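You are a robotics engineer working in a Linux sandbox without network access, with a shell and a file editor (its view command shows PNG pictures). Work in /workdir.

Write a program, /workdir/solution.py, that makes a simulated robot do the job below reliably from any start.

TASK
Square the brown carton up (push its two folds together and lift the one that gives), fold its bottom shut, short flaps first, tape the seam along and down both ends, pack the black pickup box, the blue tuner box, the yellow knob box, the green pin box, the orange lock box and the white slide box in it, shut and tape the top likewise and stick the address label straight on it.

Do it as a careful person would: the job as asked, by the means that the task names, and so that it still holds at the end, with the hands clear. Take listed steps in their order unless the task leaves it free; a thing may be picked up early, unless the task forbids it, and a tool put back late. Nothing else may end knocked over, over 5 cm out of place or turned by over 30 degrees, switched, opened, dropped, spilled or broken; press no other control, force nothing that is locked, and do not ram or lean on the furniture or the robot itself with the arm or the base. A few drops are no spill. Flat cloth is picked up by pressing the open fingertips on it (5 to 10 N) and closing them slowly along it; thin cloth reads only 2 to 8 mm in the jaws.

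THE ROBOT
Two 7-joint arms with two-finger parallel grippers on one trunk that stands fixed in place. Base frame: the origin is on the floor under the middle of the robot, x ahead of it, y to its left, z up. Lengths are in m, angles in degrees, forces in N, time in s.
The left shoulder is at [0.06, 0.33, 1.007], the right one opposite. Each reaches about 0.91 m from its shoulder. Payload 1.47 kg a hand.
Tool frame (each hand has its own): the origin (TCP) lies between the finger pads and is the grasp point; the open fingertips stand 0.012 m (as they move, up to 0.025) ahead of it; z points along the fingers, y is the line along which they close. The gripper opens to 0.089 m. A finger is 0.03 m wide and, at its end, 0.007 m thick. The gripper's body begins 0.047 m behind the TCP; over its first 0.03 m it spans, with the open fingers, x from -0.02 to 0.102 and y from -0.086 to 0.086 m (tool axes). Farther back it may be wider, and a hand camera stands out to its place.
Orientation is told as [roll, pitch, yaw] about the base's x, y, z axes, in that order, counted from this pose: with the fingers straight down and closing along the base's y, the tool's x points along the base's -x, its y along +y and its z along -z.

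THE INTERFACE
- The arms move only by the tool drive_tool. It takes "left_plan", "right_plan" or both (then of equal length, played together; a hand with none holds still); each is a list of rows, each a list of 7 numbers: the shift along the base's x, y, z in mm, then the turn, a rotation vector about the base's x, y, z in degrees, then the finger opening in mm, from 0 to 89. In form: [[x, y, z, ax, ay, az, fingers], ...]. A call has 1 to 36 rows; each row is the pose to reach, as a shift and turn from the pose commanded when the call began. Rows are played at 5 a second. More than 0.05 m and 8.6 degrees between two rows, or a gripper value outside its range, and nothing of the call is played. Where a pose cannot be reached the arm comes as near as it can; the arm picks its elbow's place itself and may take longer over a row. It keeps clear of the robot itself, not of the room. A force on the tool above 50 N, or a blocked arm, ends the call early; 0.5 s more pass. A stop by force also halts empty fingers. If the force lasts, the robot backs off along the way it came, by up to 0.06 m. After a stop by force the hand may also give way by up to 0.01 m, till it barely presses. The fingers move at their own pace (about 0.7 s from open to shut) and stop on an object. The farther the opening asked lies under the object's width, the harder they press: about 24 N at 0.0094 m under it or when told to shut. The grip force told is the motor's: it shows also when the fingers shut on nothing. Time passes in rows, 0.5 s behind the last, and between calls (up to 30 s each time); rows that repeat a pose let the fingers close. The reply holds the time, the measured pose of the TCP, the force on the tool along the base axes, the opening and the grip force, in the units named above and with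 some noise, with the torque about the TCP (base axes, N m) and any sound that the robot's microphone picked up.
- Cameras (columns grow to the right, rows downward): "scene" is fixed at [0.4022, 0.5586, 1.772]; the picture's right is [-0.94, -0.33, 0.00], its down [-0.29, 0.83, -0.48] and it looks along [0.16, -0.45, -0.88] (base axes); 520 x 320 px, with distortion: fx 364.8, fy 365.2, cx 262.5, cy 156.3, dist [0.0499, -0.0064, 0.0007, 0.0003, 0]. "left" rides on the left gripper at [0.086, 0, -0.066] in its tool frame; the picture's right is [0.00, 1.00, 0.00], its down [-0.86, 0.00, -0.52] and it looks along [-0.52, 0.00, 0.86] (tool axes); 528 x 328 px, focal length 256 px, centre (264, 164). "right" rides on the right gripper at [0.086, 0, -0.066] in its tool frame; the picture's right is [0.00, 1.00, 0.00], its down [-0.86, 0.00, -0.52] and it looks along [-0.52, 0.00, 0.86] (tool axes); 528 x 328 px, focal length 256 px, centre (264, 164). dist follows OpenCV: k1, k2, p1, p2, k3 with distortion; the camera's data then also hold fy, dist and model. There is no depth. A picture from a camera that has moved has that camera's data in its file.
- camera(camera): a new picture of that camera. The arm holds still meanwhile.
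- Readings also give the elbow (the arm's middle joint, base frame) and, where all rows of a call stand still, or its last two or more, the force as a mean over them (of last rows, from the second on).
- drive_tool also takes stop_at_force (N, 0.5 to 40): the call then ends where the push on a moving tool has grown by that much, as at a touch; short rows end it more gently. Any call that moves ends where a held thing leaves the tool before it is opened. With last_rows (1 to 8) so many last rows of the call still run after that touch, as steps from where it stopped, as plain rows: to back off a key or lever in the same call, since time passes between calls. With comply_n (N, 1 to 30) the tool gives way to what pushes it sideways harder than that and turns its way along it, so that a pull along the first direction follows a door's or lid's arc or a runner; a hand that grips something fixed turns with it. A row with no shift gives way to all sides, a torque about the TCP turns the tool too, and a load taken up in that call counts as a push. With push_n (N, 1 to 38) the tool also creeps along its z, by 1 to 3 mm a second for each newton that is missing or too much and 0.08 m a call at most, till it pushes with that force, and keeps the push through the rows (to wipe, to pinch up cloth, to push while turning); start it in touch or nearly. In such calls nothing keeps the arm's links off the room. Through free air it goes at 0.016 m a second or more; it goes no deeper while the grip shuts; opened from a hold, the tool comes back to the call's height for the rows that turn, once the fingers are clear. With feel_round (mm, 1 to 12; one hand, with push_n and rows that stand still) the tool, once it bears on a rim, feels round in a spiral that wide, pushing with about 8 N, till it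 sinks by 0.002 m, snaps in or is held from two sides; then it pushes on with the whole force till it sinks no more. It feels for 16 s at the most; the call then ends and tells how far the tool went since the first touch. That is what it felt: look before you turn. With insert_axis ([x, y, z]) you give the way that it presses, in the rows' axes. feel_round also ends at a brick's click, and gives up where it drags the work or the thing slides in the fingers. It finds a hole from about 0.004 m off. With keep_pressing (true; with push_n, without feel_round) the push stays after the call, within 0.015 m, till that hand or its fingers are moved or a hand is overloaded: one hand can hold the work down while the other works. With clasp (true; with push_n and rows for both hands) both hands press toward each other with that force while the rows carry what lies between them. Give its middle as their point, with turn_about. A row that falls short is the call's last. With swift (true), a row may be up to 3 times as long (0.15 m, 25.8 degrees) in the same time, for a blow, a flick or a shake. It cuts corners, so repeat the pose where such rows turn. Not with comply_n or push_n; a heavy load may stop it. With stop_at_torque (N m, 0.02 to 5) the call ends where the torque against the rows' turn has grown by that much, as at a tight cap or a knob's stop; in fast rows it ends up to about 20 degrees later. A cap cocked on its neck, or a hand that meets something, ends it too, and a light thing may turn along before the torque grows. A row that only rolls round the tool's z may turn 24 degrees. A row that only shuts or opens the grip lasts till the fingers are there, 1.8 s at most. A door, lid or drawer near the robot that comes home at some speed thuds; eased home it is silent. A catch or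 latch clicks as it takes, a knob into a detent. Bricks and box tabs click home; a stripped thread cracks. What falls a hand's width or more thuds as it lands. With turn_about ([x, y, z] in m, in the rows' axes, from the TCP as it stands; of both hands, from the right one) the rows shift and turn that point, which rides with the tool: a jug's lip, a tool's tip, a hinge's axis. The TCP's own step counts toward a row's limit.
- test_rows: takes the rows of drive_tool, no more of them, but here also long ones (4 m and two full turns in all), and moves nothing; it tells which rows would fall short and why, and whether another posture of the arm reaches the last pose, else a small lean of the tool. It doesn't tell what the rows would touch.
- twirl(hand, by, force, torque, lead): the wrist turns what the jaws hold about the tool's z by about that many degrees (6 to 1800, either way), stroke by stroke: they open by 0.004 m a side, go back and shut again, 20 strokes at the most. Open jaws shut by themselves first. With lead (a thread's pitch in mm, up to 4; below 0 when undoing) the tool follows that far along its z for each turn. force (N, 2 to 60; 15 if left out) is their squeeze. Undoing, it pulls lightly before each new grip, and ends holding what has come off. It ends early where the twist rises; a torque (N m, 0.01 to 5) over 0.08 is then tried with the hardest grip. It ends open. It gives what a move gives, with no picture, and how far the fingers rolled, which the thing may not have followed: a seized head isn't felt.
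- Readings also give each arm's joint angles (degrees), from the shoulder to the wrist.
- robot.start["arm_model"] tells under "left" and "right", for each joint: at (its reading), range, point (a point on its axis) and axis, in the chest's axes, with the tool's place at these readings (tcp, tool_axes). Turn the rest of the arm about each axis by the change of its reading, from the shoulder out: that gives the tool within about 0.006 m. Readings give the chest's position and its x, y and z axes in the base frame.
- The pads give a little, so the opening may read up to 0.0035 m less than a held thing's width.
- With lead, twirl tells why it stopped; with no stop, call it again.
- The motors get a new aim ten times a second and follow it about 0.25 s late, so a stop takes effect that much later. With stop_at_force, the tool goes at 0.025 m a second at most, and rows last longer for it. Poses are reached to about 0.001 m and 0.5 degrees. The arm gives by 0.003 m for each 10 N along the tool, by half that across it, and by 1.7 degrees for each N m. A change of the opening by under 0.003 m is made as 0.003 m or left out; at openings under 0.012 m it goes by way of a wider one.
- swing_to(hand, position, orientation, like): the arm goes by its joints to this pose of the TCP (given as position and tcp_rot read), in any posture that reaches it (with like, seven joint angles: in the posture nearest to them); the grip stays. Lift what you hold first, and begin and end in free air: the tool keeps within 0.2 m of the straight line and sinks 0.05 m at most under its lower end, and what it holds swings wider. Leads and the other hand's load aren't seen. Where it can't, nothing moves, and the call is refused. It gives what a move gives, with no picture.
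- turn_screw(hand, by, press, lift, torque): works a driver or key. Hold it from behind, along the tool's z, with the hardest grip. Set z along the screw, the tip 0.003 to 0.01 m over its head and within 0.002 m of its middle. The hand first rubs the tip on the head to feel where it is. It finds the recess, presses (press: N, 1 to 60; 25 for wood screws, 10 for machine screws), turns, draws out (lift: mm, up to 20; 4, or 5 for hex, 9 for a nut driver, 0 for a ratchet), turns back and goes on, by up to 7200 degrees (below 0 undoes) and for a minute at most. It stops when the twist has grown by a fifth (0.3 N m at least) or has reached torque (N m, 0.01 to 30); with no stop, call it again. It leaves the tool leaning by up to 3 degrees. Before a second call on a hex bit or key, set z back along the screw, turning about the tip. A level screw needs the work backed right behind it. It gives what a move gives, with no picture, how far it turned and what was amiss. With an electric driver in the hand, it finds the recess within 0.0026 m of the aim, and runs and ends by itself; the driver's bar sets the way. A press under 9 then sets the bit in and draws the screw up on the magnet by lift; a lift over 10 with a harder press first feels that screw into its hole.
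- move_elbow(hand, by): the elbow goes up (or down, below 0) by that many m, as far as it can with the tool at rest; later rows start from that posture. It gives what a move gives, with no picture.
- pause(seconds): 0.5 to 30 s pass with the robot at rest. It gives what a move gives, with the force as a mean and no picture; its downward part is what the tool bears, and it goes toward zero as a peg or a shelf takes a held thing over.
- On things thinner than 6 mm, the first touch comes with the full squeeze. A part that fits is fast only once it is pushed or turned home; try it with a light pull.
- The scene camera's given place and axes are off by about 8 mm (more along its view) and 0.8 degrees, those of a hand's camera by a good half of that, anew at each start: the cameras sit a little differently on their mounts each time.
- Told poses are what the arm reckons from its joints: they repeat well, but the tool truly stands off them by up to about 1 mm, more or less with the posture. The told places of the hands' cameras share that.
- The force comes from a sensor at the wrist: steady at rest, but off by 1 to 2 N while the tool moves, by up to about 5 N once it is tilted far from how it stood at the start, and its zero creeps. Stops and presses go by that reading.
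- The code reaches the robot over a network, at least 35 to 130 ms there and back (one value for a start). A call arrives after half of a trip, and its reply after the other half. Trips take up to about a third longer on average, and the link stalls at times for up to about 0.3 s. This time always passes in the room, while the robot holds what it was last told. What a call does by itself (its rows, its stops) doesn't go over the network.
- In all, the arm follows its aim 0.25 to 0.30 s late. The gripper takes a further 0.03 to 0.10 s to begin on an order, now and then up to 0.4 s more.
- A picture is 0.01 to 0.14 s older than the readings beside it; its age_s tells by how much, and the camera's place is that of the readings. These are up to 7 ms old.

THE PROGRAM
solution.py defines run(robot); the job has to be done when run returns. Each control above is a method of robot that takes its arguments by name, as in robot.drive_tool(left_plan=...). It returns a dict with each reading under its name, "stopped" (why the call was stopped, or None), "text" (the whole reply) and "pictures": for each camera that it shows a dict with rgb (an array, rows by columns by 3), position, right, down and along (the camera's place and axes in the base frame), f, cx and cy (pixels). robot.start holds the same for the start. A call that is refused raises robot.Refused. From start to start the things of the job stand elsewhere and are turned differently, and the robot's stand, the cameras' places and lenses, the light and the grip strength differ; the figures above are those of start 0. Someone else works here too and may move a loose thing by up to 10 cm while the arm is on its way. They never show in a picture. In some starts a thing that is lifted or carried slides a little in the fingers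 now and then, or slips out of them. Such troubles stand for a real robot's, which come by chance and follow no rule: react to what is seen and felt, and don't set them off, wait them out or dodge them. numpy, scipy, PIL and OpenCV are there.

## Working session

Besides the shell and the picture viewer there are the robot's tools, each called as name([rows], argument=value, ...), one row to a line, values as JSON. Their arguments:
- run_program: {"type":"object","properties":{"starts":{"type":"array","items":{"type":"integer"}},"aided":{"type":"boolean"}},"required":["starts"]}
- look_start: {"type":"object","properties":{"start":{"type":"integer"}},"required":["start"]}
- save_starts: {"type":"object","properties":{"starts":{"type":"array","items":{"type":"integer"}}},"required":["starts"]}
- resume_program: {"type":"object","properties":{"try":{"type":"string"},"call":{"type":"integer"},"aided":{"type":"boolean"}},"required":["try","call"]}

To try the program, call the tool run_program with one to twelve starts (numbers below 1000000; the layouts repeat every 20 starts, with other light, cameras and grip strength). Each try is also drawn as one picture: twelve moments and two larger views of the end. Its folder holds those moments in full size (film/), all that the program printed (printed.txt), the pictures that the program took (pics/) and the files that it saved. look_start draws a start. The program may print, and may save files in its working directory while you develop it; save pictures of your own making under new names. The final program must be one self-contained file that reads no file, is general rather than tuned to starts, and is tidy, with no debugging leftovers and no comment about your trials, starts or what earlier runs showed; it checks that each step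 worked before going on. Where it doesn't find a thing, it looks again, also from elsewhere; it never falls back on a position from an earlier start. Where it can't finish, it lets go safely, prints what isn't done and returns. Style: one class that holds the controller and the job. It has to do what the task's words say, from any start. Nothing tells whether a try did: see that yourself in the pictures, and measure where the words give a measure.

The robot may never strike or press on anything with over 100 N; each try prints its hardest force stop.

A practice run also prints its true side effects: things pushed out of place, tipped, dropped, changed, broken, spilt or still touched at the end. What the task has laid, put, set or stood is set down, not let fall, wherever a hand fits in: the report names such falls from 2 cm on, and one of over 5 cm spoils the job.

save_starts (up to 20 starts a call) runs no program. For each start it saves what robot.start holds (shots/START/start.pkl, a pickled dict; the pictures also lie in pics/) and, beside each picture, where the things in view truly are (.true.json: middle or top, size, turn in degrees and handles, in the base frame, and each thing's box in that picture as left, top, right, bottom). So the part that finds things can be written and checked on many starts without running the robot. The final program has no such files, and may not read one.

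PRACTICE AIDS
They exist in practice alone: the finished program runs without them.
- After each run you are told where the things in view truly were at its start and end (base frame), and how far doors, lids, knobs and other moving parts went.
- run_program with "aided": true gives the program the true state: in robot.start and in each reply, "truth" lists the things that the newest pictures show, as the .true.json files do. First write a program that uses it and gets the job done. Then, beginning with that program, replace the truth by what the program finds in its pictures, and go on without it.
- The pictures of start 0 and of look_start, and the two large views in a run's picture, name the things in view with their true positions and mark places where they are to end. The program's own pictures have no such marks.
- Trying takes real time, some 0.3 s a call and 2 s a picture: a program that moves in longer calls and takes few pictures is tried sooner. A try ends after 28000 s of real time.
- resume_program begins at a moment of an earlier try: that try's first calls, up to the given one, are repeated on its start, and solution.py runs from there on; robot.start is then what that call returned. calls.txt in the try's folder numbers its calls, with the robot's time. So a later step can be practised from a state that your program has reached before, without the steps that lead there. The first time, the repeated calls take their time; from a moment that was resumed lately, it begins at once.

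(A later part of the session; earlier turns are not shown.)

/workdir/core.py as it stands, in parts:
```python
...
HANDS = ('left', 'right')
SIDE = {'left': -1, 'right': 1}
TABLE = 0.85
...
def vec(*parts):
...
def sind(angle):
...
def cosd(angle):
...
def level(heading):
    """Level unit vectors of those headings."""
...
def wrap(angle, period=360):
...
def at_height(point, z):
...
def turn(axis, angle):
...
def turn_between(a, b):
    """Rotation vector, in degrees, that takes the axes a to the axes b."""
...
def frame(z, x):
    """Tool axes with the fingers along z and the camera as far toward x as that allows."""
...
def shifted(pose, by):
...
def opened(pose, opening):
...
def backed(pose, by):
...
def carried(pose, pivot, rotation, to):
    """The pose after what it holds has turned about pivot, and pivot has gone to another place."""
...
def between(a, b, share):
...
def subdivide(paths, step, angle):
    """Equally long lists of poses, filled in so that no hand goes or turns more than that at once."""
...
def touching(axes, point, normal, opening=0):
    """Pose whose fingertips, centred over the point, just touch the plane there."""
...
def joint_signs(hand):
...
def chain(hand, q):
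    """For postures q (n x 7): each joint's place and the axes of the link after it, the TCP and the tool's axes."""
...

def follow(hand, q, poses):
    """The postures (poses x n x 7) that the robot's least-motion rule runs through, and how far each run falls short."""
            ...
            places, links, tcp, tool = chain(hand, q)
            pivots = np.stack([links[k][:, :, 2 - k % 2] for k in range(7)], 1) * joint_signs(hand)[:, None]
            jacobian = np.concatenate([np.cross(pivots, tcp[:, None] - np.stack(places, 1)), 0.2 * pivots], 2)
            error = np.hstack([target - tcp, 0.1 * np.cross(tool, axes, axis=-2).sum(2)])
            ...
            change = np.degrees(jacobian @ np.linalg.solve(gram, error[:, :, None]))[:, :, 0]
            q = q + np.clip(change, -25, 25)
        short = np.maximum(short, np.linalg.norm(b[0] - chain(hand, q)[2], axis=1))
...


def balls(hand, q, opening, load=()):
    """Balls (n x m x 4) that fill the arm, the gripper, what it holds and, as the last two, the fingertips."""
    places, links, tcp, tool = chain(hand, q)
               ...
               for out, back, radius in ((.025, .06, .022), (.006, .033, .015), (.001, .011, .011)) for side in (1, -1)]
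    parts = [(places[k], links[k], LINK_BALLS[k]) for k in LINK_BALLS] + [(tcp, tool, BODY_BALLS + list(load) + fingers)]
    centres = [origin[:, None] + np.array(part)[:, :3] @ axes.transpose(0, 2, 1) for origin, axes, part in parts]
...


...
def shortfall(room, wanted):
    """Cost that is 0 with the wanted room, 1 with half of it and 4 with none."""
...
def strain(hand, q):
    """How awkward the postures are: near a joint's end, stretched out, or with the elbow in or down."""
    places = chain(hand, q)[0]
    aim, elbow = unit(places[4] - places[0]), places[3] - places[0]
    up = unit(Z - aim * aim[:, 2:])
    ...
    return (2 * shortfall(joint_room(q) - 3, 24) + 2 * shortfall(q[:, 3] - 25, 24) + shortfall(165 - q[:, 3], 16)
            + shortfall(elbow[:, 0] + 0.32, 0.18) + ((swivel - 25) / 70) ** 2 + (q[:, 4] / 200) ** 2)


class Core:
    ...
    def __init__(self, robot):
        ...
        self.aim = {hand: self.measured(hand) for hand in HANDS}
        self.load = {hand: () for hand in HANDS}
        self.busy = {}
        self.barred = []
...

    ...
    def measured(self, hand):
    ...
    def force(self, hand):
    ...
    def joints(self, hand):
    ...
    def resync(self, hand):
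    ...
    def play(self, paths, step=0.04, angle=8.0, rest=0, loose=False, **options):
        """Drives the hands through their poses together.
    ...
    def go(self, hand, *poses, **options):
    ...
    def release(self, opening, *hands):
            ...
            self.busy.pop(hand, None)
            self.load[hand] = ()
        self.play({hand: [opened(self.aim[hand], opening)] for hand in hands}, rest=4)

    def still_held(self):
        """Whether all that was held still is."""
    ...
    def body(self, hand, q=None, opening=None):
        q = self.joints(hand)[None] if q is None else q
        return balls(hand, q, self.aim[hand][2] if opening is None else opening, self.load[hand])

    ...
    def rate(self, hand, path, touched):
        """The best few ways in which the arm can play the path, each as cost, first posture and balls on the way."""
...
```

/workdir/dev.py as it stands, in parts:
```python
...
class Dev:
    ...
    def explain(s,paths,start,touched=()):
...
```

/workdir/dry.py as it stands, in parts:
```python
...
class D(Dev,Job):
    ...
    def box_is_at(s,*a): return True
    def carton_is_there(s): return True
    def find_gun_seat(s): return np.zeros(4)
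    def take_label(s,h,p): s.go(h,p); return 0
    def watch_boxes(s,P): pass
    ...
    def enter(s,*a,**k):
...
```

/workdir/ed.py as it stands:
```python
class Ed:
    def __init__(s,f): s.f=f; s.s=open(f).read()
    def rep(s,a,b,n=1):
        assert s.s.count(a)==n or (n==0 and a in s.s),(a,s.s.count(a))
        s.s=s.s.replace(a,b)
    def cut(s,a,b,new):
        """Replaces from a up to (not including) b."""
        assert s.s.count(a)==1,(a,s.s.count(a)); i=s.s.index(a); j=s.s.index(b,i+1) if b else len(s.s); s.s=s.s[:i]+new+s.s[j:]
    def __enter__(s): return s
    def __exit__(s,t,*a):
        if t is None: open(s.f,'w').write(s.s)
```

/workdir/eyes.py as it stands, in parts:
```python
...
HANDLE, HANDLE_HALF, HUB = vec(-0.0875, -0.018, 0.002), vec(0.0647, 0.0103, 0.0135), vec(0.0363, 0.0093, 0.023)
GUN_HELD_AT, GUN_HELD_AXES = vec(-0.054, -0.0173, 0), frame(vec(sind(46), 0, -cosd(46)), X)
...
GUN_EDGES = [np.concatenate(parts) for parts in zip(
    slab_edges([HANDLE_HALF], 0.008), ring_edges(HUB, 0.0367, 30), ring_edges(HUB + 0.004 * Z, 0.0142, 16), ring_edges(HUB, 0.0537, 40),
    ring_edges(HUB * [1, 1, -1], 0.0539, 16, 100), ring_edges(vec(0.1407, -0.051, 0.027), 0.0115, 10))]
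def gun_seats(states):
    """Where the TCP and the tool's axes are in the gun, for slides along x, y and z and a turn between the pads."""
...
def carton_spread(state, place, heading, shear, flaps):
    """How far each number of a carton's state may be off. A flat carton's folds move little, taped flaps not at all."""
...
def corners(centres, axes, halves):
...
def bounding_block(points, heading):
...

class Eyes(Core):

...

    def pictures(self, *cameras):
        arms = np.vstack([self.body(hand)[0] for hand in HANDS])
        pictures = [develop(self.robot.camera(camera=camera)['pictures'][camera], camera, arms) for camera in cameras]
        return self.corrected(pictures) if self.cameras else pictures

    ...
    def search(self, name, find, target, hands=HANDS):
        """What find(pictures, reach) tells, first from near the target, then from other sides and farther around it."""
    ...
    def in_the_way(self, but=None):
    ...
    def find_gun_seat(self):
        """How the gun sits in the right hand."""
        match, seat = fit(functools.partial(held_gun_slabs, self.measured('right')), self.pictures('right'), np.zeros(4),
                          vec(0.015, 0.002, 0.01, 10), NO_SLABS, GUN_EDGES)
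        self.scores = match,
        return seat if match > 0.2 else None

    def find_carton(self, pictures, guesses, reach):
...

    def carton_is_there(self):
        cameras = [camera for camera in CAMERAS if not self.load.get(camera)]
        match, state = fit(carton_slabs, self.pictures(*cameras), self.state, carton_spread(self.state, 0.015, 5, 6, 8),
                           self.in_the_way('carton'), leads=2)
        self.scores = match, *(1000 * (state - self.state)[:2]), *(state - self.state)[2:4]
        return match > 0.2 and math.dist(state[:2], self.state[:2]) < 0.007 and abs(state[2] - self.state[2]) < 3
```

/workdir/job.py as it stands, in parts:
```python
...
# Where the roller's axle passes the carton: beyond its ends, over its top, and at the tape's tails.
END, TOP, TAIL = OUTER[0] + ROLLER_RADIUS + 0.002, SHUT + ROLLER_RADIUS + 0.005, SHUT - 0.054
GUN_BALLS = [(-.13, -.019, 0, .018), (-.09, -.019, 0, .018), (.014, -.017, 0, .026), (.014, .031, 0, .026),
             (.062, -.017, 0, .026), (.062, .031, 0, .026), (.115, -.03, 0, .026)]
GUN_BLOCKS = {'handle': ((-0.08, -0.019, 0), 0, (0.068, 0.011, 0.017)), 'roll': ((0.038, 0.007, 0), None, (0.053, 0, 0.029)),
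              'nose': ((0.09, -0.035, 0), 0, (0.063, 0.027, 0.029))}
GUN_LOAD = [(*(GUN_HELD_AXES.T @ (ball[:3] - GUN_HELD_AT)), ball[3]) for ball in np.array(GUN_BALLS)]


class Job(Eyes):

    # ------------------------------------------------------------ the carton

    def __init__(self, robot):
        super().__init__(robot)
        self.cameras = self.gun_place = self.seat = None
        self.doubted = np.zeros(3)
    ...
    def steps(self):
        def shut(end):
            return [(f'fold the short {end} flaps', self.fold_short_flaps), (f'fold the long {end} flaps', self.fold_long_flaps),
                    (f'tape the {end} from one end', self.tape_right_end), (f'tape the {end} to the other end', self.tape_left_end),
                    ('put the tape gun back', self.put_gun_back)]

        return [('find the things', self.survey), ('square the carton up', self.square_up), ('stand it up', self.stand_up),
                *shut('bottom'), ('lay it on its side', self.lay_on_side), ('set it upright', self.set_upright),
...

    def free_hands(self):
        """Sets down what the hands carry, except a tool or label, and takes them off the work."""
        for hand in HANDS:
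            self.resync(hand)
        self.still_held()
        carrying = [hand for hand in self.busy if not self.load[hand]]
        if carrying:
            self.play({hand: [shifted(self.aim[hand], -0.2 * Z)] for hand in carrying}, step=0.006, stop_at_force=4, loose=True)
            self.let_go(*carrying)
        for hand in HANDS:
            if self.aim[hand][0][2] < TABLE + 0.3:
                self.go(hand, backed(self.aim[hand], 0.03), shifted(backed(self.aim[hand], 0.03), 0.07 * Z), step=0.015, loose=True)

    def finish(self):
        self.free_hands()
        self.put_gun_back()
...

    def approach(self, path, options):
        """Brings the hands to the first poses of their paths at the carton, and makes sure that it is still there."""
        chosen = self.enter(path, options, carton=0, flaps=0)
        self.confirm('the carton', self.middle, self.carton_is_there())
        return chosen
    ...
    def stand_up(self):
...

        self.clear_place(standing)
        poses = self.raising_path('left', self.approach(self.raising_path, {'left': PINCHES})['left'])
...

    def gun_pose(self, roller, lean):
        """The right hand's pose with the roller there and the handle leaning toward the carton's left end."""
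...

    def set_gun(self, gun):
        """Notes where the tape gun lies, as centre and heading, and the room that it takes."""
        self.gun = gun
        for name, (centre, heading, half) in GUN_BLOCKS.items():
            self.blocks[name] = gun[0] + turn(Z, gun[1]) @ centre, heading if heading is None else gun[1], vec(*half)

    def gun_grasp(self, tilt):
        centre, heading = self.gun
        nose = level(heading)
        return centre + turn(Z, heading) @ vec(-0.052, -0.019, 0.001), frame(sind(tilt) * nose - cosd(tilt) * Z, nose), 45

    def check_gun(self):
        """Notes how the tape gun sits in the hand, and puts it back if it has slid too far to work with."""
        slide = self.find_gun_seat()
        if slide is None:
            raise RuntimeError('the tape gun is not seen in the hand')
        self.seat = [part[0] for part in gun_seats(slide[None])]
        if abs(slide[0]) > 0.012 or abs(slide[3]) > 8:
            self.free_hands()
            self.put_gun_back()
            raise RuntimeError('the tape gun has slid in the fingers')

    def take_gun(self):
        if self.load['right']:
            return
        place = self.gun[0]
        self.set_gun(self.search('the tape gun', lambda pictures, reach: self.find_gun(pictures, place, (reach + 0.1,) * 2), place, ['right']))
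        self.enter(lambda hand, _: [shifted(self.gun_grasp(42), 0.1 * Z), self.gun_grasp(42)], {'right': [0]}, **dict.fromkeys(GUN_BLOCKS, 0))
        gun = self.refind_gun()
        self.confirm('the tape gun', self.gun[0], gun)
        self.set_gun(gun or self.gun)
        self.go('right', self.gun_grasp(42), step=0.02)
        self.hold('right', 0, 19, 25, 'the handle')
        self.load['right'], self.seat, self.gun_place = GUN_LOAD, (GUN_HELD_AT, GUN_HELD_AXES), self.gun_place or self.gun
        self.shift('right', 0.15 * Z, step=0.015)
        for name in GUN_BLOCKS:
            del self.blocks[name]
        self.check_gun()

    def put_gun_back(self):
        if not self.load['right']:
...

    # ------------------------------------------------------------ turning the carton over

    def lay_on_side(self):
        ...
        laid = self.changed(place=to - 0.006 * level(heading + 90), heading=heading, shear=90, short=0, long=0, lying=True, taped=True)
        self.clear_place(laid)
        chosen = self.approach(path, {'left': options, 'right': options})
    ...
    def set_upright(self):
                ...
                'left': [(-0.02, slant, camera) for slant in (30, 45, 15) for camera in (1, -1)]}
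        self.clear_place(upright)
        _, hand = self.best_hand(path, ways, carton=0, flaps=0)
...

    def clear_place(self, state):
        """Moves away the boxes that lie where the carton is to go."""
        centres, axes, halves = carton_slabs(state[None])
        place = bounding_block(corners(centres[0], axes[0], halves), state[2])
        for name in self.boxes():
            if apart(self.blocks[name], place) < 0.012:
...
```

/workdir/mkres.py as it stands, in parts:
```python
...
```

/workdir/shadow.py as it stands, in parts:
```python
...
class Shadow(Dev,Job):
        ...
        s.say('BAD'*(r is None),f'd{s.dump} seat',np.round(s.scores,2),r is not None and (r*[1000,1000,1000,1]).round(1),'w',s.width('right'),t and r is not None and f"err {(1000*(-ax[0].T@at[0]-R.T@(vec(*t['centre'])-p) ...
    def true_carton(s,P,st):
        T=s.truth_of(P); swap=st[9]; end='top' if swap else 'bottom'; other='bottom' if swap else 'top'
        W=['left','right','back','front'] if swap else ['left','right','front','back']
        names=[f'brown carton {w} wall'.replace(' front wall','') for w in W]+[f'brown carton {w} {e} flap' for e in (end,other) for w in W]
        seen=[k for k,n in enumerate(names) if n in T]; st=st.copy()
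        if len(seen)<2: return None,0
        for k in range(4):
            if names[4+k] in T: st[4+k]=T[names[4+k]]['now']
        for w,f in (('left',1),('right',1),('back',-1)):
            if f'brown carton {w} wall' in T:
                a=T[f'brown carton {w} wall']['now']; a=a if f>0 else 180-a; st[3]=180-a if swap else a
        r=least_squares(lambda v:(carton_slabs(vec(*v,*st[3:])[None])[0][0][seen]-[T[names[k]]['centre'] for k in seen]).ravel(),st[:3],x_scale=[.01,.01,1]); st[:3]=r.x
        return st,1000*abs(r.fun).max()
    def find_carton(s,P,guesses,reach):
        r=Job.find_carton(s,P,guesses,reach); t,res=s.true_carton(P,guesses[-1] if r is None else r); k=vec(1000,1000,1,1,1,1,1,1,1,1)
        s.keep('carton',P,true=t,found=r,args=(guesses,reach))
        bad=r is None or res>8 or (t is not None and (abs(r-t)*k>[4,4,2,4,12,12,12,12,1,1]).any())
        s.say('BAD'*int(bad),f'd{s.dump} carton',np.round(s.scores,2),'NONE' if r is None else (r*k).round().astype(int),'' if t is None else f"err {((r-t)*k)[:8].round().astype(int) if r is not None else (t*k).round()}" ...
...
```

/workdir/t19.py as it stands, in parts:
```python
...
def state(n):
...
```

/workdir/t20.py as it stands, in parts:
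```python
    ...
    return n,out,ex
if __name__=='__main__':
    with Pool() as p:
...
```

```bash
cd /workdir; cat > t21.py <<'EOF'
from t20 import *
def lying(s):
    c,h=s.gun; return low(s,(c+turn(Z,h)@s.seat[0],turn(Z,h)@s.seat[1],0))
def one(n):
    s=state(n); out=[]; T=dict(carton=0,flaps=0,clutter=0)
    for lean in (60,52):
        left=s.roller_poses([(END+.04,TOP+.012),(.03,TOP),(-END,TOP),(-END-.02,TAIL)],lean)
        r=s.rate('right',left[:0:-1],T); out.append(f'left {r[0][0]:.1f}'); q=r[0][1].round().astype(int).tolist()
        p=left[::-1]+[low(s,between(left[0],lying(s),k)) for k in (.5,.75,1)]
        r=s.rate('right',p,T); out.append(f'rev {r[0][0]:.1f}'); ex=s.explain({'right':p},{'right':r[0][1]},T)
        c,way=dp(s,'right',subdivide({'r':p},.015,4)['r'],T); out.append(f'dp {c:.1f} |')
    return n,*out,q,ex[:70]
if __name__=='__main__':
    with Pool() as p:
        for r in p.map(one,range(20)): print(*r)
EOF
time python t21.py
```

```text
0 left 0.9 rev 39.6 dp 103.4 | left 0.6 rev 142.2 dp 100.2 | [48, 17, 33, 95, -73, 87, -132] r: strain 9.7@6.0/7 q=[-116, -109, 78, 149, 139, 108, -76] short 0 tab
1 left 1.0 rev 1.4 dp 1.0 | left 1.0 rev 1.6 dp 0.9 | [-54, 12, 127, 121, -77, 77, -132] r: strain 0.9@0.0/7 q=[110, 29, -49, 90, 133, -60, 36] short 0 table 1
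2 left 0.6 rev 4.1 dp 2.8 | left 0.6 rev 5.0 dp 2.3 | [55, 6, 20, 107, -68, 79, -132] r: strain 4.4@0.0/7 q=[105, 51, -63, 62, 162, -68, 18] short 0 table 1
3 left 0.9 rev 42.4 dp 104.8 | left 0.9 rev 91.4 dp 101.8 | [106, 13, -38, 101, -61, 67, -138] r: strain 78.0@6.0/7 q=[129, -26, -132, 109, -222, -9, -159] short 6 t
4 left 2.2 rev 20.4 dp 5.8 | left 0.8 rev 8.3 dp 2.7 | [115, -7, -36, 119, -66, 90, -126] r: strain 7.6@4.0/7 q=[-60, -39, 47, 166, 132, 36, -58] short 0 table 
5 left 1.4 rev 1.4 dp 0.6 | left 1.3 rev 1.5 dp 0.6 | [59, 20, 15, 96, 106, -72, 48] r: strain 0.8@0.0/7 q=[106, 26, -47, 93, 129, -56, 36] short 0 table 1
6 left 1.1 rev 1.4 dp 0.8 | left 1.3 rev 1.8 dp 0.7 | [87, 32, -22, 78, 124, -65, 36] r: strain 1.2@0.0/7 q=[103, 39, -51, 75, 145, -58, 24] short 0 table 1
7 left 0.8 rev 14.6 dp 5.9 | left 1.2 rev 8.5 dp 3.7 | [21, 7, 61, 108, -66, 93, -126] r: strain 7.7@4.0/7 q=[-65, -60, 72, 165, 139, 41, -34] short 0 table 
8 left 0.9 rev 2.2 dp 1.2 | left 1.3 rev 2.1 dp 1.1 | [-4, 45, 102, 111, -103, 112, -132] r: strain 1.3@0.0/7 q=[-75, -42, 126, 72, 148, -62, 24] short 0 table 
9 left 1.4 rev 1.8 dp 0.6 | left 1.3 rev 1.5 dp 0.6 | [59, 20, 15, 96, 106, -72, 48] r: strain 0.8@0.0/7 q=[106, 26, -47, 93, 129, -56, 36] short 0 table 1
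10 left 1.0 rev 6.2 dp 2.6 | left 0.9 rev 3.6 dp 1.9 | [-11, 15, 95, 112, -76, 95, -126] r: strain 2.9@4.0/7 q=[-67, -46, 68, 158, 134, 33, -41] short 0 table 
11 left 1.4 rev 1.4 dp 0.7 | left 1.5 rev 1.5 dp 0.7 | [-35, -19, 95, 116, 126, -52, 42] r: strain 0.8@0.0/7 q=[-35, -19, 95, 116, 126, -52, 42] short 0 table 
12 left 1.4 rev 1.4 dp 0.7 | left 1.5 rev 1.5 dp 0.7 | [-35, -19, 95, 116, 126, -52, 42] r: strain 0.8@0.0/7 q=[-35, -19, 95, 116, 126, -52, 42] short 0 table 
13 left 1.0 rev 7.7 dp 2.6 | left 1.1 rev 2.9 dp 1.2 | [-44, 18, 125, 122, -75, 94, -126] r: strain 2.2@4.0/7 q=[-82, -28, 63, 157, 131, 50, -70] short 0 table 
14 left 2.2 rev 16.6 dp 4.8 | left 0.8 rev 6.7 dp 2.2 | [115, -7, -36, 119, -66, 90, -126] r: strain 6.0@4.0/7 q=[-60, -41, 52, 164, 133, 32, -52] short 0 table 
15 left 0.7 rev 3.0 dp 1.2 | left 0.7 rev 1.6 dp 0.8 | [79, -13, -9, 127, -70, 75, -132] r: strain 0.9@2.5/7 q=[115, -25, -55, 118, 93, -75, 35] short 0 table 
16 left 0.7 rev 22.7 dp 172.1 | left 1.0 rev 11.5 dp 8.9 | [12, 43, 93, 101, -98, 121, -126] r: strain 9.1@1.0/7 q=[91, 53, -61, 35, 165, -86, 9] short 0 table 16@
17 left 1.0 rev 7.4 dp 1.9 | left 1.1 rev 2.7 dp 1.2 | [-44, 18, 125, 122, -75, 94, -126] r: strain 2.0@4.0/7 q=[-70, -32, 57, 156, 132, 35, -59] short 0 table 
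18 left 0.8 rev 3.6 dp 1.4 | left 0.6 rev 2.4 dp 1.1 | [74, -4, -3, 117, -68, 75, -132] r: strain 1.7@4.0/7 q=[87, -41, -83, 158, 34, -46, 2] short 0 table 16
19 left 0.7 rev 73.3 dp 179.4 | left 0.7 rev 74.5 dp 168.1 | [41, 17, 45, 96, -71, 100, -126] r: strain 74.1@6.0/7 q=[48, -31, -71, 143, -220, -9, -176] short 0 tab
real	0m13.416s
user	0m24.205s
sys	0m0.239s
```

```bash
cd /workdir; cat > t22.py <<'EOF'
from t20 import *
def one(n):
    s=state(n); out=[]; T=dict(carton=0,flaps=0,clutter=0); st=s.state.copy()
    for u in (-100,-85,-55,-40,-25,-10):
        s.set_carton(st); s.set_carton(s.changed(heading=u)); lean=50
        up=righting(s,1); right=s.roller_poses([(END+.02,TAIL),(END,TOP),(.03,TOP)],0)
        left=s.roller_poses([(-.04,TOP)],lean/2)+s.roller_poses([(-END,TOP),(-END-.02,TAIL)],lean)
        r=s.rate('right',up+right+left,T)
        c,way=dp(s,'right',subdivide({'r':up+right+left},.015,5)['r'],T)
        out.append(f'{r[0][0]:5.1f}/{c:<5.1f}')
    return f'{n:2}',*out
if __name__=='__main__':
    with Pool() as p:
        for r in p.map(one,range(20)): print(*r)
EOF
time python t22.py
```

```text
 0 404.1/999.0  24.3/999.0  13.3/4.4    48.6/7.3    14.1/3.8    12.3/10.9 
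 1 126.4/999.0   9.2/8.9    44.4/19.7    5.7/3.2    10.4/9.9    65.7/999.0
 2 229.6/999.0  12.7/10.6    7.5/6.2    32.0/3.9    10.1/7.4    17.4/13.7 
 3 452.0/999.0  61.1/999.0  44.0/144.0   4.6/4.1     3.9/2.7   268.1/999.0
 4  12.2/11.5   21.9/8.5     9.2/2.6     8.5/8.2    18.0/8.5    40.2/5.0  
 5 225.1/999.0   9.8/9.2    11.5/14.7    2.9/2.1    47.8/999.0 276.8/999.0
 6 443.9/999.0  15.2/999.0  19.2/60.5    2.6/2.1     8.1/4.3   287.0/999.0
 7  15.9/999.0  10.3/10.9    6.3/1.2     6.5/6.0    12.5/11.7   14.7/7.4  
 8 326.9/999.0  13.8/999.0  67.9/85.1   42.6/3.0     7.0/6.0   240.2/999.0
 9 223.9/999.0   9.8/9.2    11.1/14.7    2.6/2.1    45.6/999.0 358.6/999.0
10  18.7/999.0   9.0/8.7     3.9/1.6     6.9/5.3    13.6/12.4   28.3/10.9 
11  10.8/10.0    5.5/5.1     3.5/3.1     9.1/9.6    18.8/14.3  203.4/999.0
12  10.7/10.0    5.5/5.1    18.8/3.1     9.3/9.6    17.3/14.3  225.7/999.0
13  12.0/9.7    10.4/11.1   14.3/8.0     8.7/8.0    18.7/15.6   35.3/5.8  
14  11.0/11.5   15.4/8.5     8.8/1.8     8.6/8.2    19.4/8.5     6.8/5.0  
15  13.5/999.0   7.0/6.9    36.5/5.9    20.0/7.1    18.2/14.6   29.3/8.7  
16 166.9/999.0  11.9/12.3    2.1/1.0     8.0/4.9     8.7/8.0    20.4/15.1 
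17  12.0/9.7    11.9/11.1   14.4/2.9     9.1/8.0    20.1/15.6   34.1/5.8  
18  23.9/999.0   8.8/8.7    21.9/22.8   25.3/4.4    13.7/11.8   21.7/18.7 
19  80.5/999.0  11.4/9.2     3.1/1.2     6.5/6.0     8.7/7.8    17.3/15.9 
real	0m30.478s
user	0m54.958s
sys	0m0.479s
```

```bash
cd /workdir
python - <<'EOF'
from ed import Ed
with Ed('eyes.py') as e:
    e.rep("""        arms = np.vstack([self.body(hand)[0] for hand in HANDS])
""","""        arms = np.vstack([balls(hand, self.joints(hand)[None], self.aim[hand][2])[0] for hand in HANDS])
""")
    e.rep("""        match, seat = fit(functools.partial(held_gun_slabs, self.measured('right')), self.pictures('right'), np.zeros(4),
                          vec(0.015, 0.002, 0.01, 10), NO_SLABS, GUN_EDGES)
        self.scores = match,
        return seat if match > 0.2 else None
""","""        match, slide = fit(functools.partial(held_gun_slabs, self.measured('right')), self.pictures('right'), vec(-0.01, 0, 0.003, 0),
                           vec(0.03, 0.002, 0.014, 14), NO_SLABS, GUN_EDGES, draws=3, leads=6)
        self.scores = match,
        return slide if match > 0.4 else None
""")
    e.cut("    def carton_is_there(self):",None,'''    def carton_is_there(self):
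        """Whether the carton matches the pictures about as well where it was last seen as anywhere near."""
        pictures = self.pictures(*CAMERAS)
        (here, _), (near, state) = (fit(carton_slabs, pictures, self.state, carton_spread(self.state, place, heading, 6, 8),
                                        self.in_the_way('carton'), leads=2) for place, heading in ((0.002, 1), (0.02, 6)))
        self.scores = here, near, *(1000 * (state - self.state)[:2]), *(state - self.state)[2:4]
        return here > max(0.2, 0.8 * near)
''')
with Ed('job.py') as e:
    e.cut("GUN_BALLS = [","GUN_BLOCKS","GUN_HULL = np.vstack([(HANDLE + GUN_EDGES[1]) * [1, 1, side] for side in (1, -1)])\n")
    e.cut("GUN_LOAD = ","\n\nclass Job","")
    e.rep("self.cameras = self.gun_place = self.seat = None","self.cameras = self.gun_place = self.seat = None")
    e.rep("""            return [(f'fold the short {end} flaps', self.fold_short_flaps), (f'fold the long {end} flaps', self.fold_long_flaps),
                    (f'tape the {end} from one end', self.tape_right_end), (f'tape the {end} to the other end', self.tape_left_end),
                    ('put the tape gun back', self.put_gun_back)]
""","""            return [(f'fold the short {end} flaps', self.fold_short_flaps), (f'fold the long {end} flaps', self.fold_long_flaps),
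                    (f'tape the {end} from one end', self.tape_half), ('put the tape gun back', self.put_gun_back),
                    *[('give the carton a quarter turn', functools.partial(self.turn_carton, quarter)) for quarter in (1, 0)],
                    (f'tape the {end} from the other end', self.tape_half), ('put the tape gun back', self.put_gun_back)]
""")
    e.cut("    def free_hands(self):","    def finish",'''    def free_hands(self):
        """Sets down what the hands carry, and takes them off the work."""
        for hand in HANDS:
            self.resync(hand)
        self.still_held()
        self.lay_gun_down()
        carrying = list(self.busy)
        if carrying:
            self.play({hand: [shifted(self.aim[hand], -0.2 * Z)] for hand in carrying}, step=0.006, stop_at_force=4, loose=True)
            self.let_go(*carrying)
        for hand in HANDS:
            if self.aim[hand][0][2] < TABLE + 0.3:
                self.go(hand, backed(self.aim[hand], 0.03), shifted(backed(self.aim[hand], 0.03), 0.07 * Z), step=0.015, loose=True)

''')
    e.rep("""    def approach(self, path, options):""","""    def approach(self, path, options, **touched):""")
    e.rep("""        chosen = self.enter(path, options, carton=0, flaps=0)
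        self.confirm""","""        chosen = self.enter(path, options, carton=0, flaps=0, **touched)
        self.confirm""")
    e.cut("    def gun_pose(self, roller, lean):","    # ------------------------------------------------------------ turning the carton over",'''    def set_gun(self, gun):
        """Notes where the tape gun lies, as centre and heading, and the room that it takes."""
        self.gun = gun
        for name, (centre, heading, half) in GUN_BLOCKS.items():
            self.blocks[name] = gun[0] + turn(Z, gun[1]) @ centre, heading if heading is None else gun[1], vec(*half)

    def see_gun(self):
        place = self.gun[0]
        self.set_gun(self.search('the tape gun', lambda pictures, reach: self.find_gun(pictures, place, (reach + 0.1,) * 2), place, ['right']))

    def gun_grasp(self, tilt=42, camera=1):
        """The pose that takes the lying gun by its handle. At the usual tilt, the handle's end comes to rest on the gripper."""
        centre, heading = self.gun
        nose = level(heading)
        return centre + turn(Z, heading) @ vec(-0.052, -0.019, 0.001), frame(sind(tilt) * nose - cosd(tilt) * Z, camera * nose), 45

    def roller_pose(self, along, up):
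        """The right hand's pose with the gun nose down, and its roller there over the carton's seam."""
        axes = np.column_stack([-Z, self.along, -self.across])
        return self.on_carton(along, 0, up) + axes @ (self.seat[0] - ROLLER), axes @ self.seat[1], 0

    def gun_route(self):
        """Poses that take the gun from its place to the carton's seam, so low that a fall would do little harm."""
        centre, heading = self.gun
        lying, upright = (centre + turn(Z, heading) @ self.seat[0], turn(Z, heading) @ self.seat[1], 0), self.roller_pose(END + 0.02, TAIL)
        fingers = lying[1][:, 2] + upright[1][:, 2]
        half_way = (lying[0] + upright[0]) / 2, frame(fingers, np.cross(fingers, Z)), 0
        poses = [lying] + [between(a, b, share) for a, b in ((lying, half_way), (half_way, upright)) for share in (0.25, 0.5, 0.75, 1)]
        hull = (GUN_HULL - self.seat[0]) @ self.seat[1]
        return ([(at_height(tcp, TABLE + 0.02 - (hull @ axes[2]).min()), axes, 0) for tcp, axes, _ in poses]
                + [self.roller_pose(along, TOP + 0.012) for along in (END + 0.02, MIDWAY)])

    def see_gun_seat(self):
        """Notes how the tape gun sits in the hand. Tells whether that is good enough to work with."""
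        slide = self.find_gun_seat()
        if slide is not None:
            self.seat = [part[0] for part in gun_seats(slide[None])]
        return slide is not None and abs(slide[0]) < 0.025 and slide[2] < 0.009 and abs(slide[3]) < 8

    def take_gun(self):
        """Takes the tape gun from below the right hand, and turns it nose down beside the carton."""
        gun = self.refind_gun()
        self.confirm('the tape gun', self.gun[0], gun)
        self.set_gun(gun or self.gun)
        self.go('right', self.gun_grasp(), step=0.02)
        self.hold('right', 0, 19, 25, 'the handle')
        self.gun_place = self.gun
        route = self.gun_route()
        self.go('right', route[0], step=0.01)
        self.go('right', *route[1:-2])
        if not self.see_gun_seat():
            raise RuntimeError('the tape gun has slid in the fingers')

    def lay_gun_down(self):
        """Takes the tape gun, if the hand has it, back along its route and lets go of it."""
        if self.seat and 'right' in self.busy:
            self.see_gun_seat()
            route, (tcp, axes, _) = self.gun_route(), self.aim['right']
            nearest = np.argmin([math.dist(tcp, pose[0]) + np.linalg.norm(turn_between(axes, pose[1])) / 300 for pose in route])
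            self.go('right', *route[nearest::-1], step=0.03)
            self.go('right', shifted(route[0], -0.03 * Z), step=0.004, stop_at_force=5)
            self.release(45, 'right')
            self.go('right', shifted(backed(self.aim['right'], 0.04), 0.08 * Z))
        self.seat = None

    def put_gun_back(self):
        """Lays the tape gun down, and sees to it that it lies where it was taken from."""
        self.free_hands()
        for _ in range(5):
            if self.gun_place is None:
                return
            self.see_gun()
            angle = wrap(self.gun_place[1] - self.gun[1])
            if math.dist(self.gun[0], self.gun_place[0]) < 0.015 and abs(angle) < 8:
                self.gun_place = None
            else:
                self.drag_gun(np.clip(angle, -90, 90))
        raise RuntimeError('the tape gun is not at its place')

    def drag_gun(self, angle):
        """Draws the tape gun over the table until its roll is at its place, and turns it about the roll."""
        pivot, to = (centre + turn(Z, heading) @ HUB for centre, heading in (self.gun, self.gun_place))

        def path(hand, option):
            grasp = self.gun_grasp(*option)
            return [backed(grasp, 0.08), grasp] + [carried(opened(grasp, 0), pivot, turn(Z, share * angle), to + 0.002 * Z)
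                                                   for share in np.linspace(0, 1, 5)]

        options = [(tilt, camera) for tilt in (20, 0, 35, -15) for camera in (1, -1) if camera * tilt > -25]
        poses = path('right', self.enter(path, {'right': options}, **AT_THE_GUN)['right'])
        self.go('right', poses[1], step=0.015)
        self.hold('right', 0, 19, 25, 'the handle')
        self.go('right', *poses[2:], step=0.015, angle=5)
        self.set_gun((to - turn(Z, self.gun[1] + angle) @ HUB, self.gun[1] + angle))
        self.release(45, 'right')
        self.go('right', backed(self.aim['right'], 0.08), loose=True)

    def tape_half(self):
        """Rolls tape up the right end and past the middle of the seam, while the left hand holds the long flaps down."""
        def hold(option, up, opening=40):
            tilt, camera = option
            axes = frame(sind(tilt) * self.along - cosd(tilt) * Z, camera * self.along)
            return touching(axes, self.on_carton(-0.07, 0, SHUT + up), Z, opening)

        def path(hand, option):
            if hand == 'left':
                return [hold(option, 0.08, 60)] + [hold(option, 0)] * len(route)
            return [shifted(self.gun_grasp(), 0.1 * Z)] + route

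        self.put_gun_back()
        self.see_gun()
        self.seat = GUN_HELD_AT, GUN_HELD_AXES
        route = self.gun_route()
        option = self.approach(path, {'left': [(tilt, camera) for camera in (1, -1) for tilt in (30, 40, 20)], 'right': [0]}, **AT_THE_GUN)['left']
        self.go('left', hold(option, 0.05, 60), rest=2)
        bare = self.force('left')
        self.go('left', hold(option, -0.002), step=0.005)
        self.press('left', -Z, 11, bare, 0.0005)
        self.take_gun()
        unloaded = self.force('right')
        self.go('right', self.roller_pose(END + 0.015, TAIL), step=0.03)
        self.go('right', self.roller_pose(END, TAIL), step=0.006)
        depth = self.roll((END, TAIL), (END, SHUT - 0.005), -self.along, 5.5, unloaded)
        corner = [(END - depth, SHUT + 0.004), (OUTER[0] - 0.002, SHUT + 0.013), (OUTER[0] - 0.005, TOP + 0.003), (OUTER[0] - 0.007, TOP)]
        self.go('right', *[self.roller_pose(*stop) for stop in corner], step=0.003)
        self.roll(corner[-1], (MIDWAY, TOP), -Z, 8, unloaded)
        self.set_carton(self.changed(short=90, long=90))

    def roll(self, first, last, direction, force, unloaded):
        """Rolls from first to last (along, up), pressed in by as much as gives the force. Tells how much that is."""
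        depth = self.press('right', direction, force, unloaded, 0.0005 if direction[2] else 0.0015)
        for along, up in np.linspace(first, last, math.ceil(math.dist(first, last) / 0.026) + 1)[1:]:
            self.go('right', shifted(self.roller_pose(along, up), depth * direction), step=0.006, rest=1)
            push = (unloaded - self.force('right')) @ direction
            print(f'[{1000*along:.0f},{1000*up:.0f} d{1000*depth:.0f} {push:.0f}N{"*" * self.reply["text"].count("rip,") + "*" * ("heard: rip" in self.reply["text"])}]', end=' ')
            depth += self.press('right', direction, force, unloaded, 0.0007)
        return depth

    def turn_carton(self, quarter):
        """Turns the carton on the spot, across (1) or along (0) its usual heading, with a push at each of two opposite corners."""
        heading = self.work_place[1]
        (depth, width), turned = np.roll(OUTER, quarter), self.changed(heading=heading + 90 * quarter)

        def pose(hand, option, left, out=0.0, up=0.0):
            swing, tilt, camera = option
            lean, normal = SIDE[hand] * level(heading + swing), SIDE[hand] * level(heading - left)
            point = self.on_carton(0, 0, SHUT - 0.025 + up) + (depth + out) * normal + (width - 0.026) * np.cross(Z, normal)
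            return touching(frame(-sind(tilt) * lean - cosd(tilt) * Z, turn(Z, camera) @ lean), point, normal)

        def path(hand, option):
            return [pose(hand, option, angle, 0.012, 0.06)] + [pose(hand, option, left) for left in np.linspace(angle, 0, 5)]

        self.see_carton()
        angle = wrap(turned[2] - self.heading - 60, 180) + 60
        if angle > 12:
            self.clear_place((self.middle, None, vec(np.linalg.norm(OUTER), 0, OPEN)))
            options = [(swing, tilt, camera) for swing, tilt in ((-45, 25), (-25, 35), (-65, 35), (-20, 50)) for camera in (0, 90, -90, 180)]
            chosen = self.approach(path, dict.fromkeys(HANDS, options))
            self.turning = [self.state, self.changed(heading=turned[2] - angle / 2), turned]
            for stops, step in (([(angle, 0.012)], 0.015), ([(left,) for left in np.linspace(angle, 0, 25)], 0.004), ([(0, 0.012), (0, 0.012, 0.06)], 0.015)):
                self.both(lambda hand, stop: pose(hand, chosen[hand], *stop), stops, step=step)
            self.turning = []
            self.see_carton(heading=turned[2])
        self.set_carton(self.changed(heading=turned[2] + wrap(self.heading - turned[2], 180)))
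        if abs(self.heading - turned[2]) > 15:
            raise RuntimeError('the carton has not turned')

''')
    e.rep("END, TOP, TAIL = OUTER[0] + ROLLER_RADIUS + 0.002, SHUT + ROLLER_RADIUS + 0.005, SHUT - 0.054","END, TOP, TAIL, MIDWAY = OUTER[0] + ROLLER_RADIUS + 0.002, SHUT + ROLLER_RADIUS + 0.005, SHUT - 0.054, -0.015")
    e.rep("""              'nose': ((0.09, -0.035, 0), 0, (0.063, 0.027, 0.029))}
""","""              'nose': ((0.09, -0.035, 0), 0, (0.063, 0.027, 0.029))}
AT_THE_GUN = dict.fromkeys([*GUN_BLOCKS, 'clutter'], 0)
""")
    e.rep("self.clear_place(standing)","self.clear_place(carton_block(standing))")
    e.rep("self.clear_place(laid)","self.clear_place(carton_block(laid))")
    e.rep("self.clear_place(upright)","self.clear_place(carton_block(upright))")
    e.rep('''    def clear_place(self, state):
        """Moves away the boxes that lie where the carton is to go."""
        centres, axes, halves = carton_slabs(state[None])
        place = bounding_block(corners(centres[0], axes[0], halves), state[2])
''','''    def clear_place(self, place):
        """Moves away the boxes that lie where the carton is to go."""
''')
with Ed('eyes.py') as e:
    e.rep("class Eyes(Core):",'''def carton_block(state):
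    centres, axes, halves = carton_slabs(state[None])
    return bounding_block(corners(centres[0], axes[0], halves), state[2])


class Eyes(Core):''')
with Ed('core.py') as e:
    e.rep("def balls(hand, q, opening, load=()):","def balls(hand, q, opening):")
    e.rep("the arm, the gripper, what it holds and, as","the arm, the gripper and, as")
    e.rep("BODY_BALLS + list(load) + fingers","BODY_BALLS + fingers")
    e.rep("        self.load = {hand: () for hand in HANDS}\n","")
    e.rep("            self.load[hand] = ()\n","",2)
    e.rep("self.aim[hand][2] if opening is None else opening, self.load[hand])","self.aim[hand][2] if opening is None else opening)")
with Ed('eyes.py') as e:
    e.rep("balls(hand, self.joints(hand)[None], self.aim[hand][2])[0]","self.body(hand)[0]")
with Ed('dry.py') as e:
    e.rep("    def carton_is_there(s): return True\n","    def carton_is_there(s): return True\n    def still_held(s): return True\n")
EOF
grep -n 'load' job.py core.py eyes.py shadow.py | grep -v 'unloaded\|pickle'; time python dry.py
```

```text
 0 
 1  !!
 2 
 3 
 4  !!
 5 
 6 
 7 car17=6
 8  !!
 9 
10 
11 
12 
13 
14  !!
15 
16 
17 
18  !!
19 
real	2m49.611s
user	5m33.167s
sys	0m1.117s
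```

```bash
cd /workdir; python dry.py 1 4 8 18 | grep -a '!!\|^ *[0-9]' | cut -c1-250
```

```text
 1  !!
 4  !!
 8  !!
18  !!
1    room 10 2.1 [-30.  30.   0.] 0.014
[123,18 d0 0N] [123,42 d0 0N] [79,64 d0 0N] [55,64 d0 0N] [32,64 d0 0N] [8,64 d0 0N] [-15,64 d0 0N]    !! right short 5 mm, joint room 45 [('go', 333), ('lay_gun_down', 501), ('free_hands', 78)] [-130.   10.  115.  136.   54.    6.  -71.]
[123,18 d0 0N] [123,42 d0 0N] [79,64 d0 0N] [55,64 d0 0N] [32,64 d0 0N] [8,64 d0 0N] [-15,64 d0 0N]    !! right short 5 mm, joint room 45 [('go', 333), ('lay_gun_down', 501), ('free_hands', 78)] [-130.   10.  115.  136.   54.    6.  -71.]
[123,18 d0 0N] [123,42 d0 0N] [79,64 d0 0N] [55,64 d0 0N] [32,64 d0 0N] [8,64 d0 0N] [-15,64 d0 0N] [123,18 d0 0N] [123,42 d0 0N] [79,64 d0 0N] [55,64 d0 0N] [32,64 d0 0N] [8,64 d0 0N] [-15,64 d0 0N]    !! right short 17 mm, joint room 50 [('go', 333
   !! right short 14 mm, joint room 54 [('go', 333), ('smooth_label', 887), ('insist', 38)] [ 108.   10. -108.  114.   11.   67.  -34.]
   !! right short 4 mm, joint room 67 [('go', 333), ('smooth_label', 887), ('insist', 38)] [108.  -7. -93. 110.  -8.  67. -14.]
   !! right short 3 mm, joint room 64 [('go', 333), ('smooth_label', 887), ('insist', 38)] [ 84. -19. -66. 117. -19.  69.  -6.]
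4    room 20 2.2 [  0.   0. -10.] 0.029
[123,18 d0 0N] [123,42 d0 0N] [79,64 d0 0N] [55,64 d0 0N] [32,64 d0 0N] [8,64 d0 0N] [-15,64 d0 0N] [123,18 d0 0N] [123,42 d0 0N] [79,64 d0 0N] [55,64 d0 0N] [32,64 d0 0N] [8,64 d0 0N] [-15,64 d0 0N]    !! left short 5 mm, joint room 24 [('lay_on_sid
8    room 1 1.7 [ 0.  0. 10.] -0.004
   !! right short 9 mm, joint room 41 [('go', 333), ('take_gun', 488), ('tape_half', 557)] [  90.   18. -101.  115.   65.   47.  106.]
[123,18 d0 0N] [123,42 d0 0N] [79,64 d0 0N] [55,64 d0 0N] [32,64 d0 0N] [8,64 d0 0N] [-15,64 d0 0N]    !! right short 9 mm, joint room 41 [('go', 333), ('take_gun', 488), ('tape_half', 557)] [  90.   18. -101.  115.   65.   47.  106.]
[123,18 d0 0N] [123,42 d0 0N] [79,64 d0 0N] [55,64 d0 0N] [32,64 d0 0N] [8,64 d0 0N] [-15,64 d0 0N]    !! right short 3 mm, joint room 36 [('go', 333), ('lay_gun_down', 501), ('free_hands', 78)] [-136.   11.  122.  139.   52.    4.  -67.]
[123,18 d0 0N] [123,42 d0 0N] [79,64 d0 0N] [55,64 d0 0N] [32,64 d0 0N] [8,64 d0 0N] [-15,64 d0 0N]    !! right short 3 mm, joint room 36 [('go', 333), ('lay_gun_down', 501), ('free_hands', 78)] [-136.   11.  122.  139.   52.    4.  -67.]
18    room 1 1.1 [0. 0. 0.] 0.013
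[123,18 d0 0N] [123,42 d0 0N] [79,64 d0 0N] [55,64 d0 0N] [32,64 d0 0N] [8,64 d0 0N] [-15,64 d0 0N]    !! right short 18 mm, joint room 38 [('go', 333), ('lay_gun_down', 501), ('free_hands', 78)] [ 25. -17. -50. 143.  48.  12. -76.]
[123,18 d0 0N] [123,42 d0 0N] [79,64 d0 0N] [55,64 d0 0N] [32,64 d0 0N] [8,64 d0 0N] [-15,64 d0 0N]    !! right short 18 mm, joint room 38 [('go', 333), ('lay_gun_down', 501), ('free_hands', 78)] [ 25. -17. -50. 143.  48.  12. -76.]
```

```bash
cd /workdir; python - <<'EOF'
from ed import Ed
with Ed('core.py') as e:
    e.rep('''def follow(hand, q, poses):''','''def jacobian(hand, places, links, tcp):
    """How the tool shifts and, weighted with a lever of 0.2 m, turns with each joint (n x 7 x 6)."""
    pivots = np.stack([links[k][:, :, 2 - k % 2] for k in range(7)], 1) * joint_signs(hand)[:, None]
    return np.concatenate([np.cross(pivots, tcp[:, None] - np.stack(places, 1)), 0.2 * pivots], 2)


def follow(hand, q, poses):''')
    e.cut("            pivots = np.stack([links[k][:, :, 2 - k % 2] for k in range(7)], 1) * joint_signs(hand)[:, None]\n            jacobian","            q = q + np.clip",'''            rates = jacobian(hand, places, links, tcp)
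            error = np.hstack([target - tcp, 0.1 * np.cross(tool, axes, axis=-2).sum(2)])
            change = np.degrees(rates @ np.linalg.solve(rates.transpose(0, 2, 1) @ rates + 2e-5 * np.eye(6), error[:, :, None]))[:, :, 0]
''')
EOF
cat > t23.py <<'EOF'
from tr import *
def sig(h,q):
    p,l,t,_=chain(h,q); return np.linalg.svd(jacobian(h,p,l,t),compute_uv=False)[:,-1]
print(sig('right',np.array([[-130,10,115,136,54,6,-71],[108,10,-108,114,11,67,-34],[108,-7,-93,110,-8,67,-14],[90,18,-101,115,65,47,106],[25,-17,-50,143,48,12,-76.]])).round(3))
S=[];
for d in glob.glob('runs/090*'):
    last=None
    for n,k,A,r in trace(d):
        if k=='drive_tool' and not isinstance(r,str) and last:
            for h in HANDS:
                if h+'_plan' in A:
                    q0=vec(*last[h+'_joint angles']); q1=vec(*r[h+'_joint angles']); rows=len(A[h+'_plan'])
                    S.append((sig(h,np.array([q0,q1])).min(),(r['clock']-last['clock'])/(rows*.2+.7),'short by' in r['text'],abs(q1-q0).max()))
        if isinstance(r,dict) and 'left_joint angles' in r: last=r
S=np.array(S); print(np.percentile(S[:,0],[0,1,5,10,25,50,75]).round(3))
for a,b in ((0,.01),(.01,.02),(.02,.03),(.03,.04),(.04,.06),(.06,1)):
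    m=(S[:,0]>=a)&(S[:,0]<b); print(a,m.sum(),S[m,2].sum(),m.any() and np.percentile(S[m,3],[50,95,100]).round())
EOF
python t23.py
```

```text
[0.025 0.039 0.019 0.055 0.038]
[0.002 0.029 0.041 0.048 0.056 0.072 0.091]
0 1 1.0 [35. 35. 35.]
0.01 7 0.0 [ 33.  96. 121.]
0.02 18 0.0 [ 5. 44. 82.]
0.03 76 0.0 [  3.  87. 177.]
0.04 609 0.0 [  1.  35. 132.]
0.06 1598 0.0 [  1.  25. 131.]
```

```bash
cd /workdir; python - <<'EOF'
from ed import Ed
with Ed('core.py') as e:
    e.rep('''    """How awkward the postures are: near a joint's end, stretched out, or with the elbow in or down."""
    places = chain(hand, q)[0]
''','''    """How awkward the postures are: near a joint's end or a singularity, or with the elbow in or down."""
    places, links, tcp, _ = chain(hand, q)
    freedom = np.linalg.svd(jacobian(hand, places, links, tcp), compute_uv=False)[:, -1]
''')
    e.rep("+ shortfall(elbow[:, 0] + 0.32, 0.18) + ((swivel","+ shortfall(freedom, 0.05) + shortfall(elbow[:, 0] + 0.32, 0.18) + ((swivel")
with Ed('shadow.py') as e:
    e.cut("    def true_carton(s,P,st):","    def find_carton",'''    def true_carton(s,P,st):
        r=[s.true_carton1(P,st,k) for k in (0,1)]; return min(r,key=lambda r:r[1]+(abs(wrap(r[0][2]-st[2]))>90)*99 if r[0] is not None else 0)
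    def true_carton1(s,P,st,turned):
        T=s.truth_of(P); swap=st[9]; end='top' if swap else 'bottom'; other='bottom' if swap else 'top'
        W=['left','right','back','front'] if swap else ['left','right','front','back']
        if turned: W=[W[1],W[0],W[3],W[2]]
        names=[f'brown carton {w} wall'.replace(' front wall','') for w in W]+[f'brown carton {w} {e} flap' for e in (end,other) for w in W]
        seen=[k for k,n in enumerate(names) if n in T]; st=st.copy()
        if len(seen)<2: return None,0
        for k in range(4):
            if names[4+k] in T: st[4+k]=T[names[4+k]]['now']
        for w,f in (('left',1),('right',1),('back',-1)):
            if f'brown carton {w} wall' in T:
                a=T[f'brown carton {w} wall']['now']; a=a if f>0 else 180-a; st[3]=180-a if swap else a
        r=least_squares(lambda v:(carton_slabs(vec(*v,*st[3:])[None])[0][0][seen]-[T[names[k]]['centre'] for k in seen]).ravel(),st[:3],x_scale=[.01,.01,1]); st[:3]=r.x
        return st,1000*abs(r.fun).max()
''')
EOF
python mkres.py 090_start53 5 11
```

```text
runs/090_start53 call 214
```

resume_program(try="runs/090_start53", call=214, aided=true)

```text
start 53: the program ran to its end; ended at 570 s after 166 calls; force stops 0; side effects: none; picture: runs/091_start53/film.png
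truly, at the start (base frame, m): brown carton middle [0.485, -0.227, 0.852], turned -86.0 degrees; black pickup box middle [0.493, -0.022, 0.866], turned -18.0 degrees; brown carton inside top [0.446, -0.23, 0.923], turned -86.0 degrees; blue tuner box middle [0.448, 0.123, 0.865], turned 88.0 degrees; yellow knob box middle [0.587, -0.017, 0.863], turned -55.0 degrees; green pin box middle [0.392, -0.039, 0.861], turned -10.0 degrees; orange lock box middle [0.581, 0.056, 0.863], turned -178.0 degrees; white slide box middle [0.522, 0.17, 0.865], turned 60.0 degrees; address label middle [0.67, -0.111, 0.932], turned -90.0 degrees; brown carton left bottom flap middle [0.406, -0.198, 0.858], turned to 0.0 degrees (shut 90.0, open 0.0); brown carton front bottom flap middle [0.404, -0.233, 0.852], turned to 0.0 degrees (shut 90.0, open 0.0); brown carton left wall middle [0.483, -0.192, 0.858], turned to 2.0 degrees (shut 90.0, open 0.0); brown carton back bottom flap middle [0.414, -0.373, 0.861], turned to 0.0 degrees (shut 90.0, open 0.0); brown carton right bottom flap middle [0.421, -0.407, 0.854], turned to -0.0 degrees (shut 90.0, open 0.0); brown carton back wall middle [0.496, -0.367, 0.861], turned to 178.0 degrees (shut 90.0, open 0.0); brown carton left top flap middle [0.56, -0.187, 0.858], turned to 0.0 degrees (shut 90.0, open 0.0)
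truly, at the end (base frame, m): black pickup box middle [0.493, -0.022, 0.866], turned -18.0 degrees; brown carton inside top [0.501, -0.243, 1.006], turned 110.0 degrees; blue tuner box middle [0.448, 0.123, 0.865], turned 88.0 degrees; yellow knob box middle [0.587, -0.017, 0.863], turned -55.0 degrees; green pin box middle [0.392, -0.039, 0.861], turned -10.0 degrees; orange lock box middle [0.581, 0.056, 0.863], turned -178.0 degrees; white slide box middle [0.522, 0.17, 0.865], turned 60.0 degrees; address label middle [0.67, -0.111, 0.932], turned -90.0 degrees; brown carton right bottom flap middle [0.476, -0.176, 1.008], turned to 89.8 degrees (shut 90.0, open 0.0); brown carton back bottom flap middle [0.467, -0.255, 1.012], turned to 90.1 degrees (shut 90.0, open 0.0); brown carton front bottom flap middle [0.535, -0.23, 1.012], turned to 90.1 degrees (shut 90.0, open 0.0); brown carton right wall middle [0.464, -0.142, 0.966], turned to 89.4 degrees (shut 90.0, open 0.0); brown carton back wall middle [0.434, -0.267, 0.966], turned to 90.6 degrees (shut 90.0, open 0.0); brown carton left bottom flap middle [0.526, -0.309, 1.008], turned to 89.8 degrees (shut 90.0, open 0.0); brown carton left wall middle [0.538, -0.343, 0.966], turned to 89.4 degrees (shut 90.0, open 0.0); brown carton back top flap middle [0.434, -0.267, 0.885], turned to 0.5 degrees (shut 90.0, open 0.0)
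truly, parts that move: brown carton left bottom flap turns from 90 (shut) to 0 (open) degrees: 0 at the start, 0 to 145.2 on the way, 89.8 at the end; brown carton front bottom flap turns from 90 (shut) to 0 (open) degrees: 0 at the start, 0 to 90.3 on the way, 90.1 at the end; brown carton left wall turns from 90 (shut) to 0 (open) degrees: 2 at the start, 2 to 135 on the way, 89.4 at the end; brown carton back bottom flap turns from 90 (shut) to 0 (open) degrees: 0 at the start, -2.4 to 90.3 on the way, 90.1 at the end; brown carton right bottom flap turns from 90 (shut) to 0 (open) degrees: -0 at the start, -0 to 145.2 on the way, 89.8 at the end; brown carton back wall turns from 90 (shut) to 0 (open) degrees: 178 at the start, 45 to 178 on the way, 90.6 at the end; brown carton left top flap turns from 90 (shut) to 0 (open) degrees: 0 at the start, -0.1 to 0 on the way, -0.1 at the end; brown carton back top flap turns from 90 (shut) to 0 (open) degrees: 0 at the start, 0 to 0.7 on the way, 0.5 at the end
paused mishaps 0 call 380 t=570 real 221 cpu 18
```

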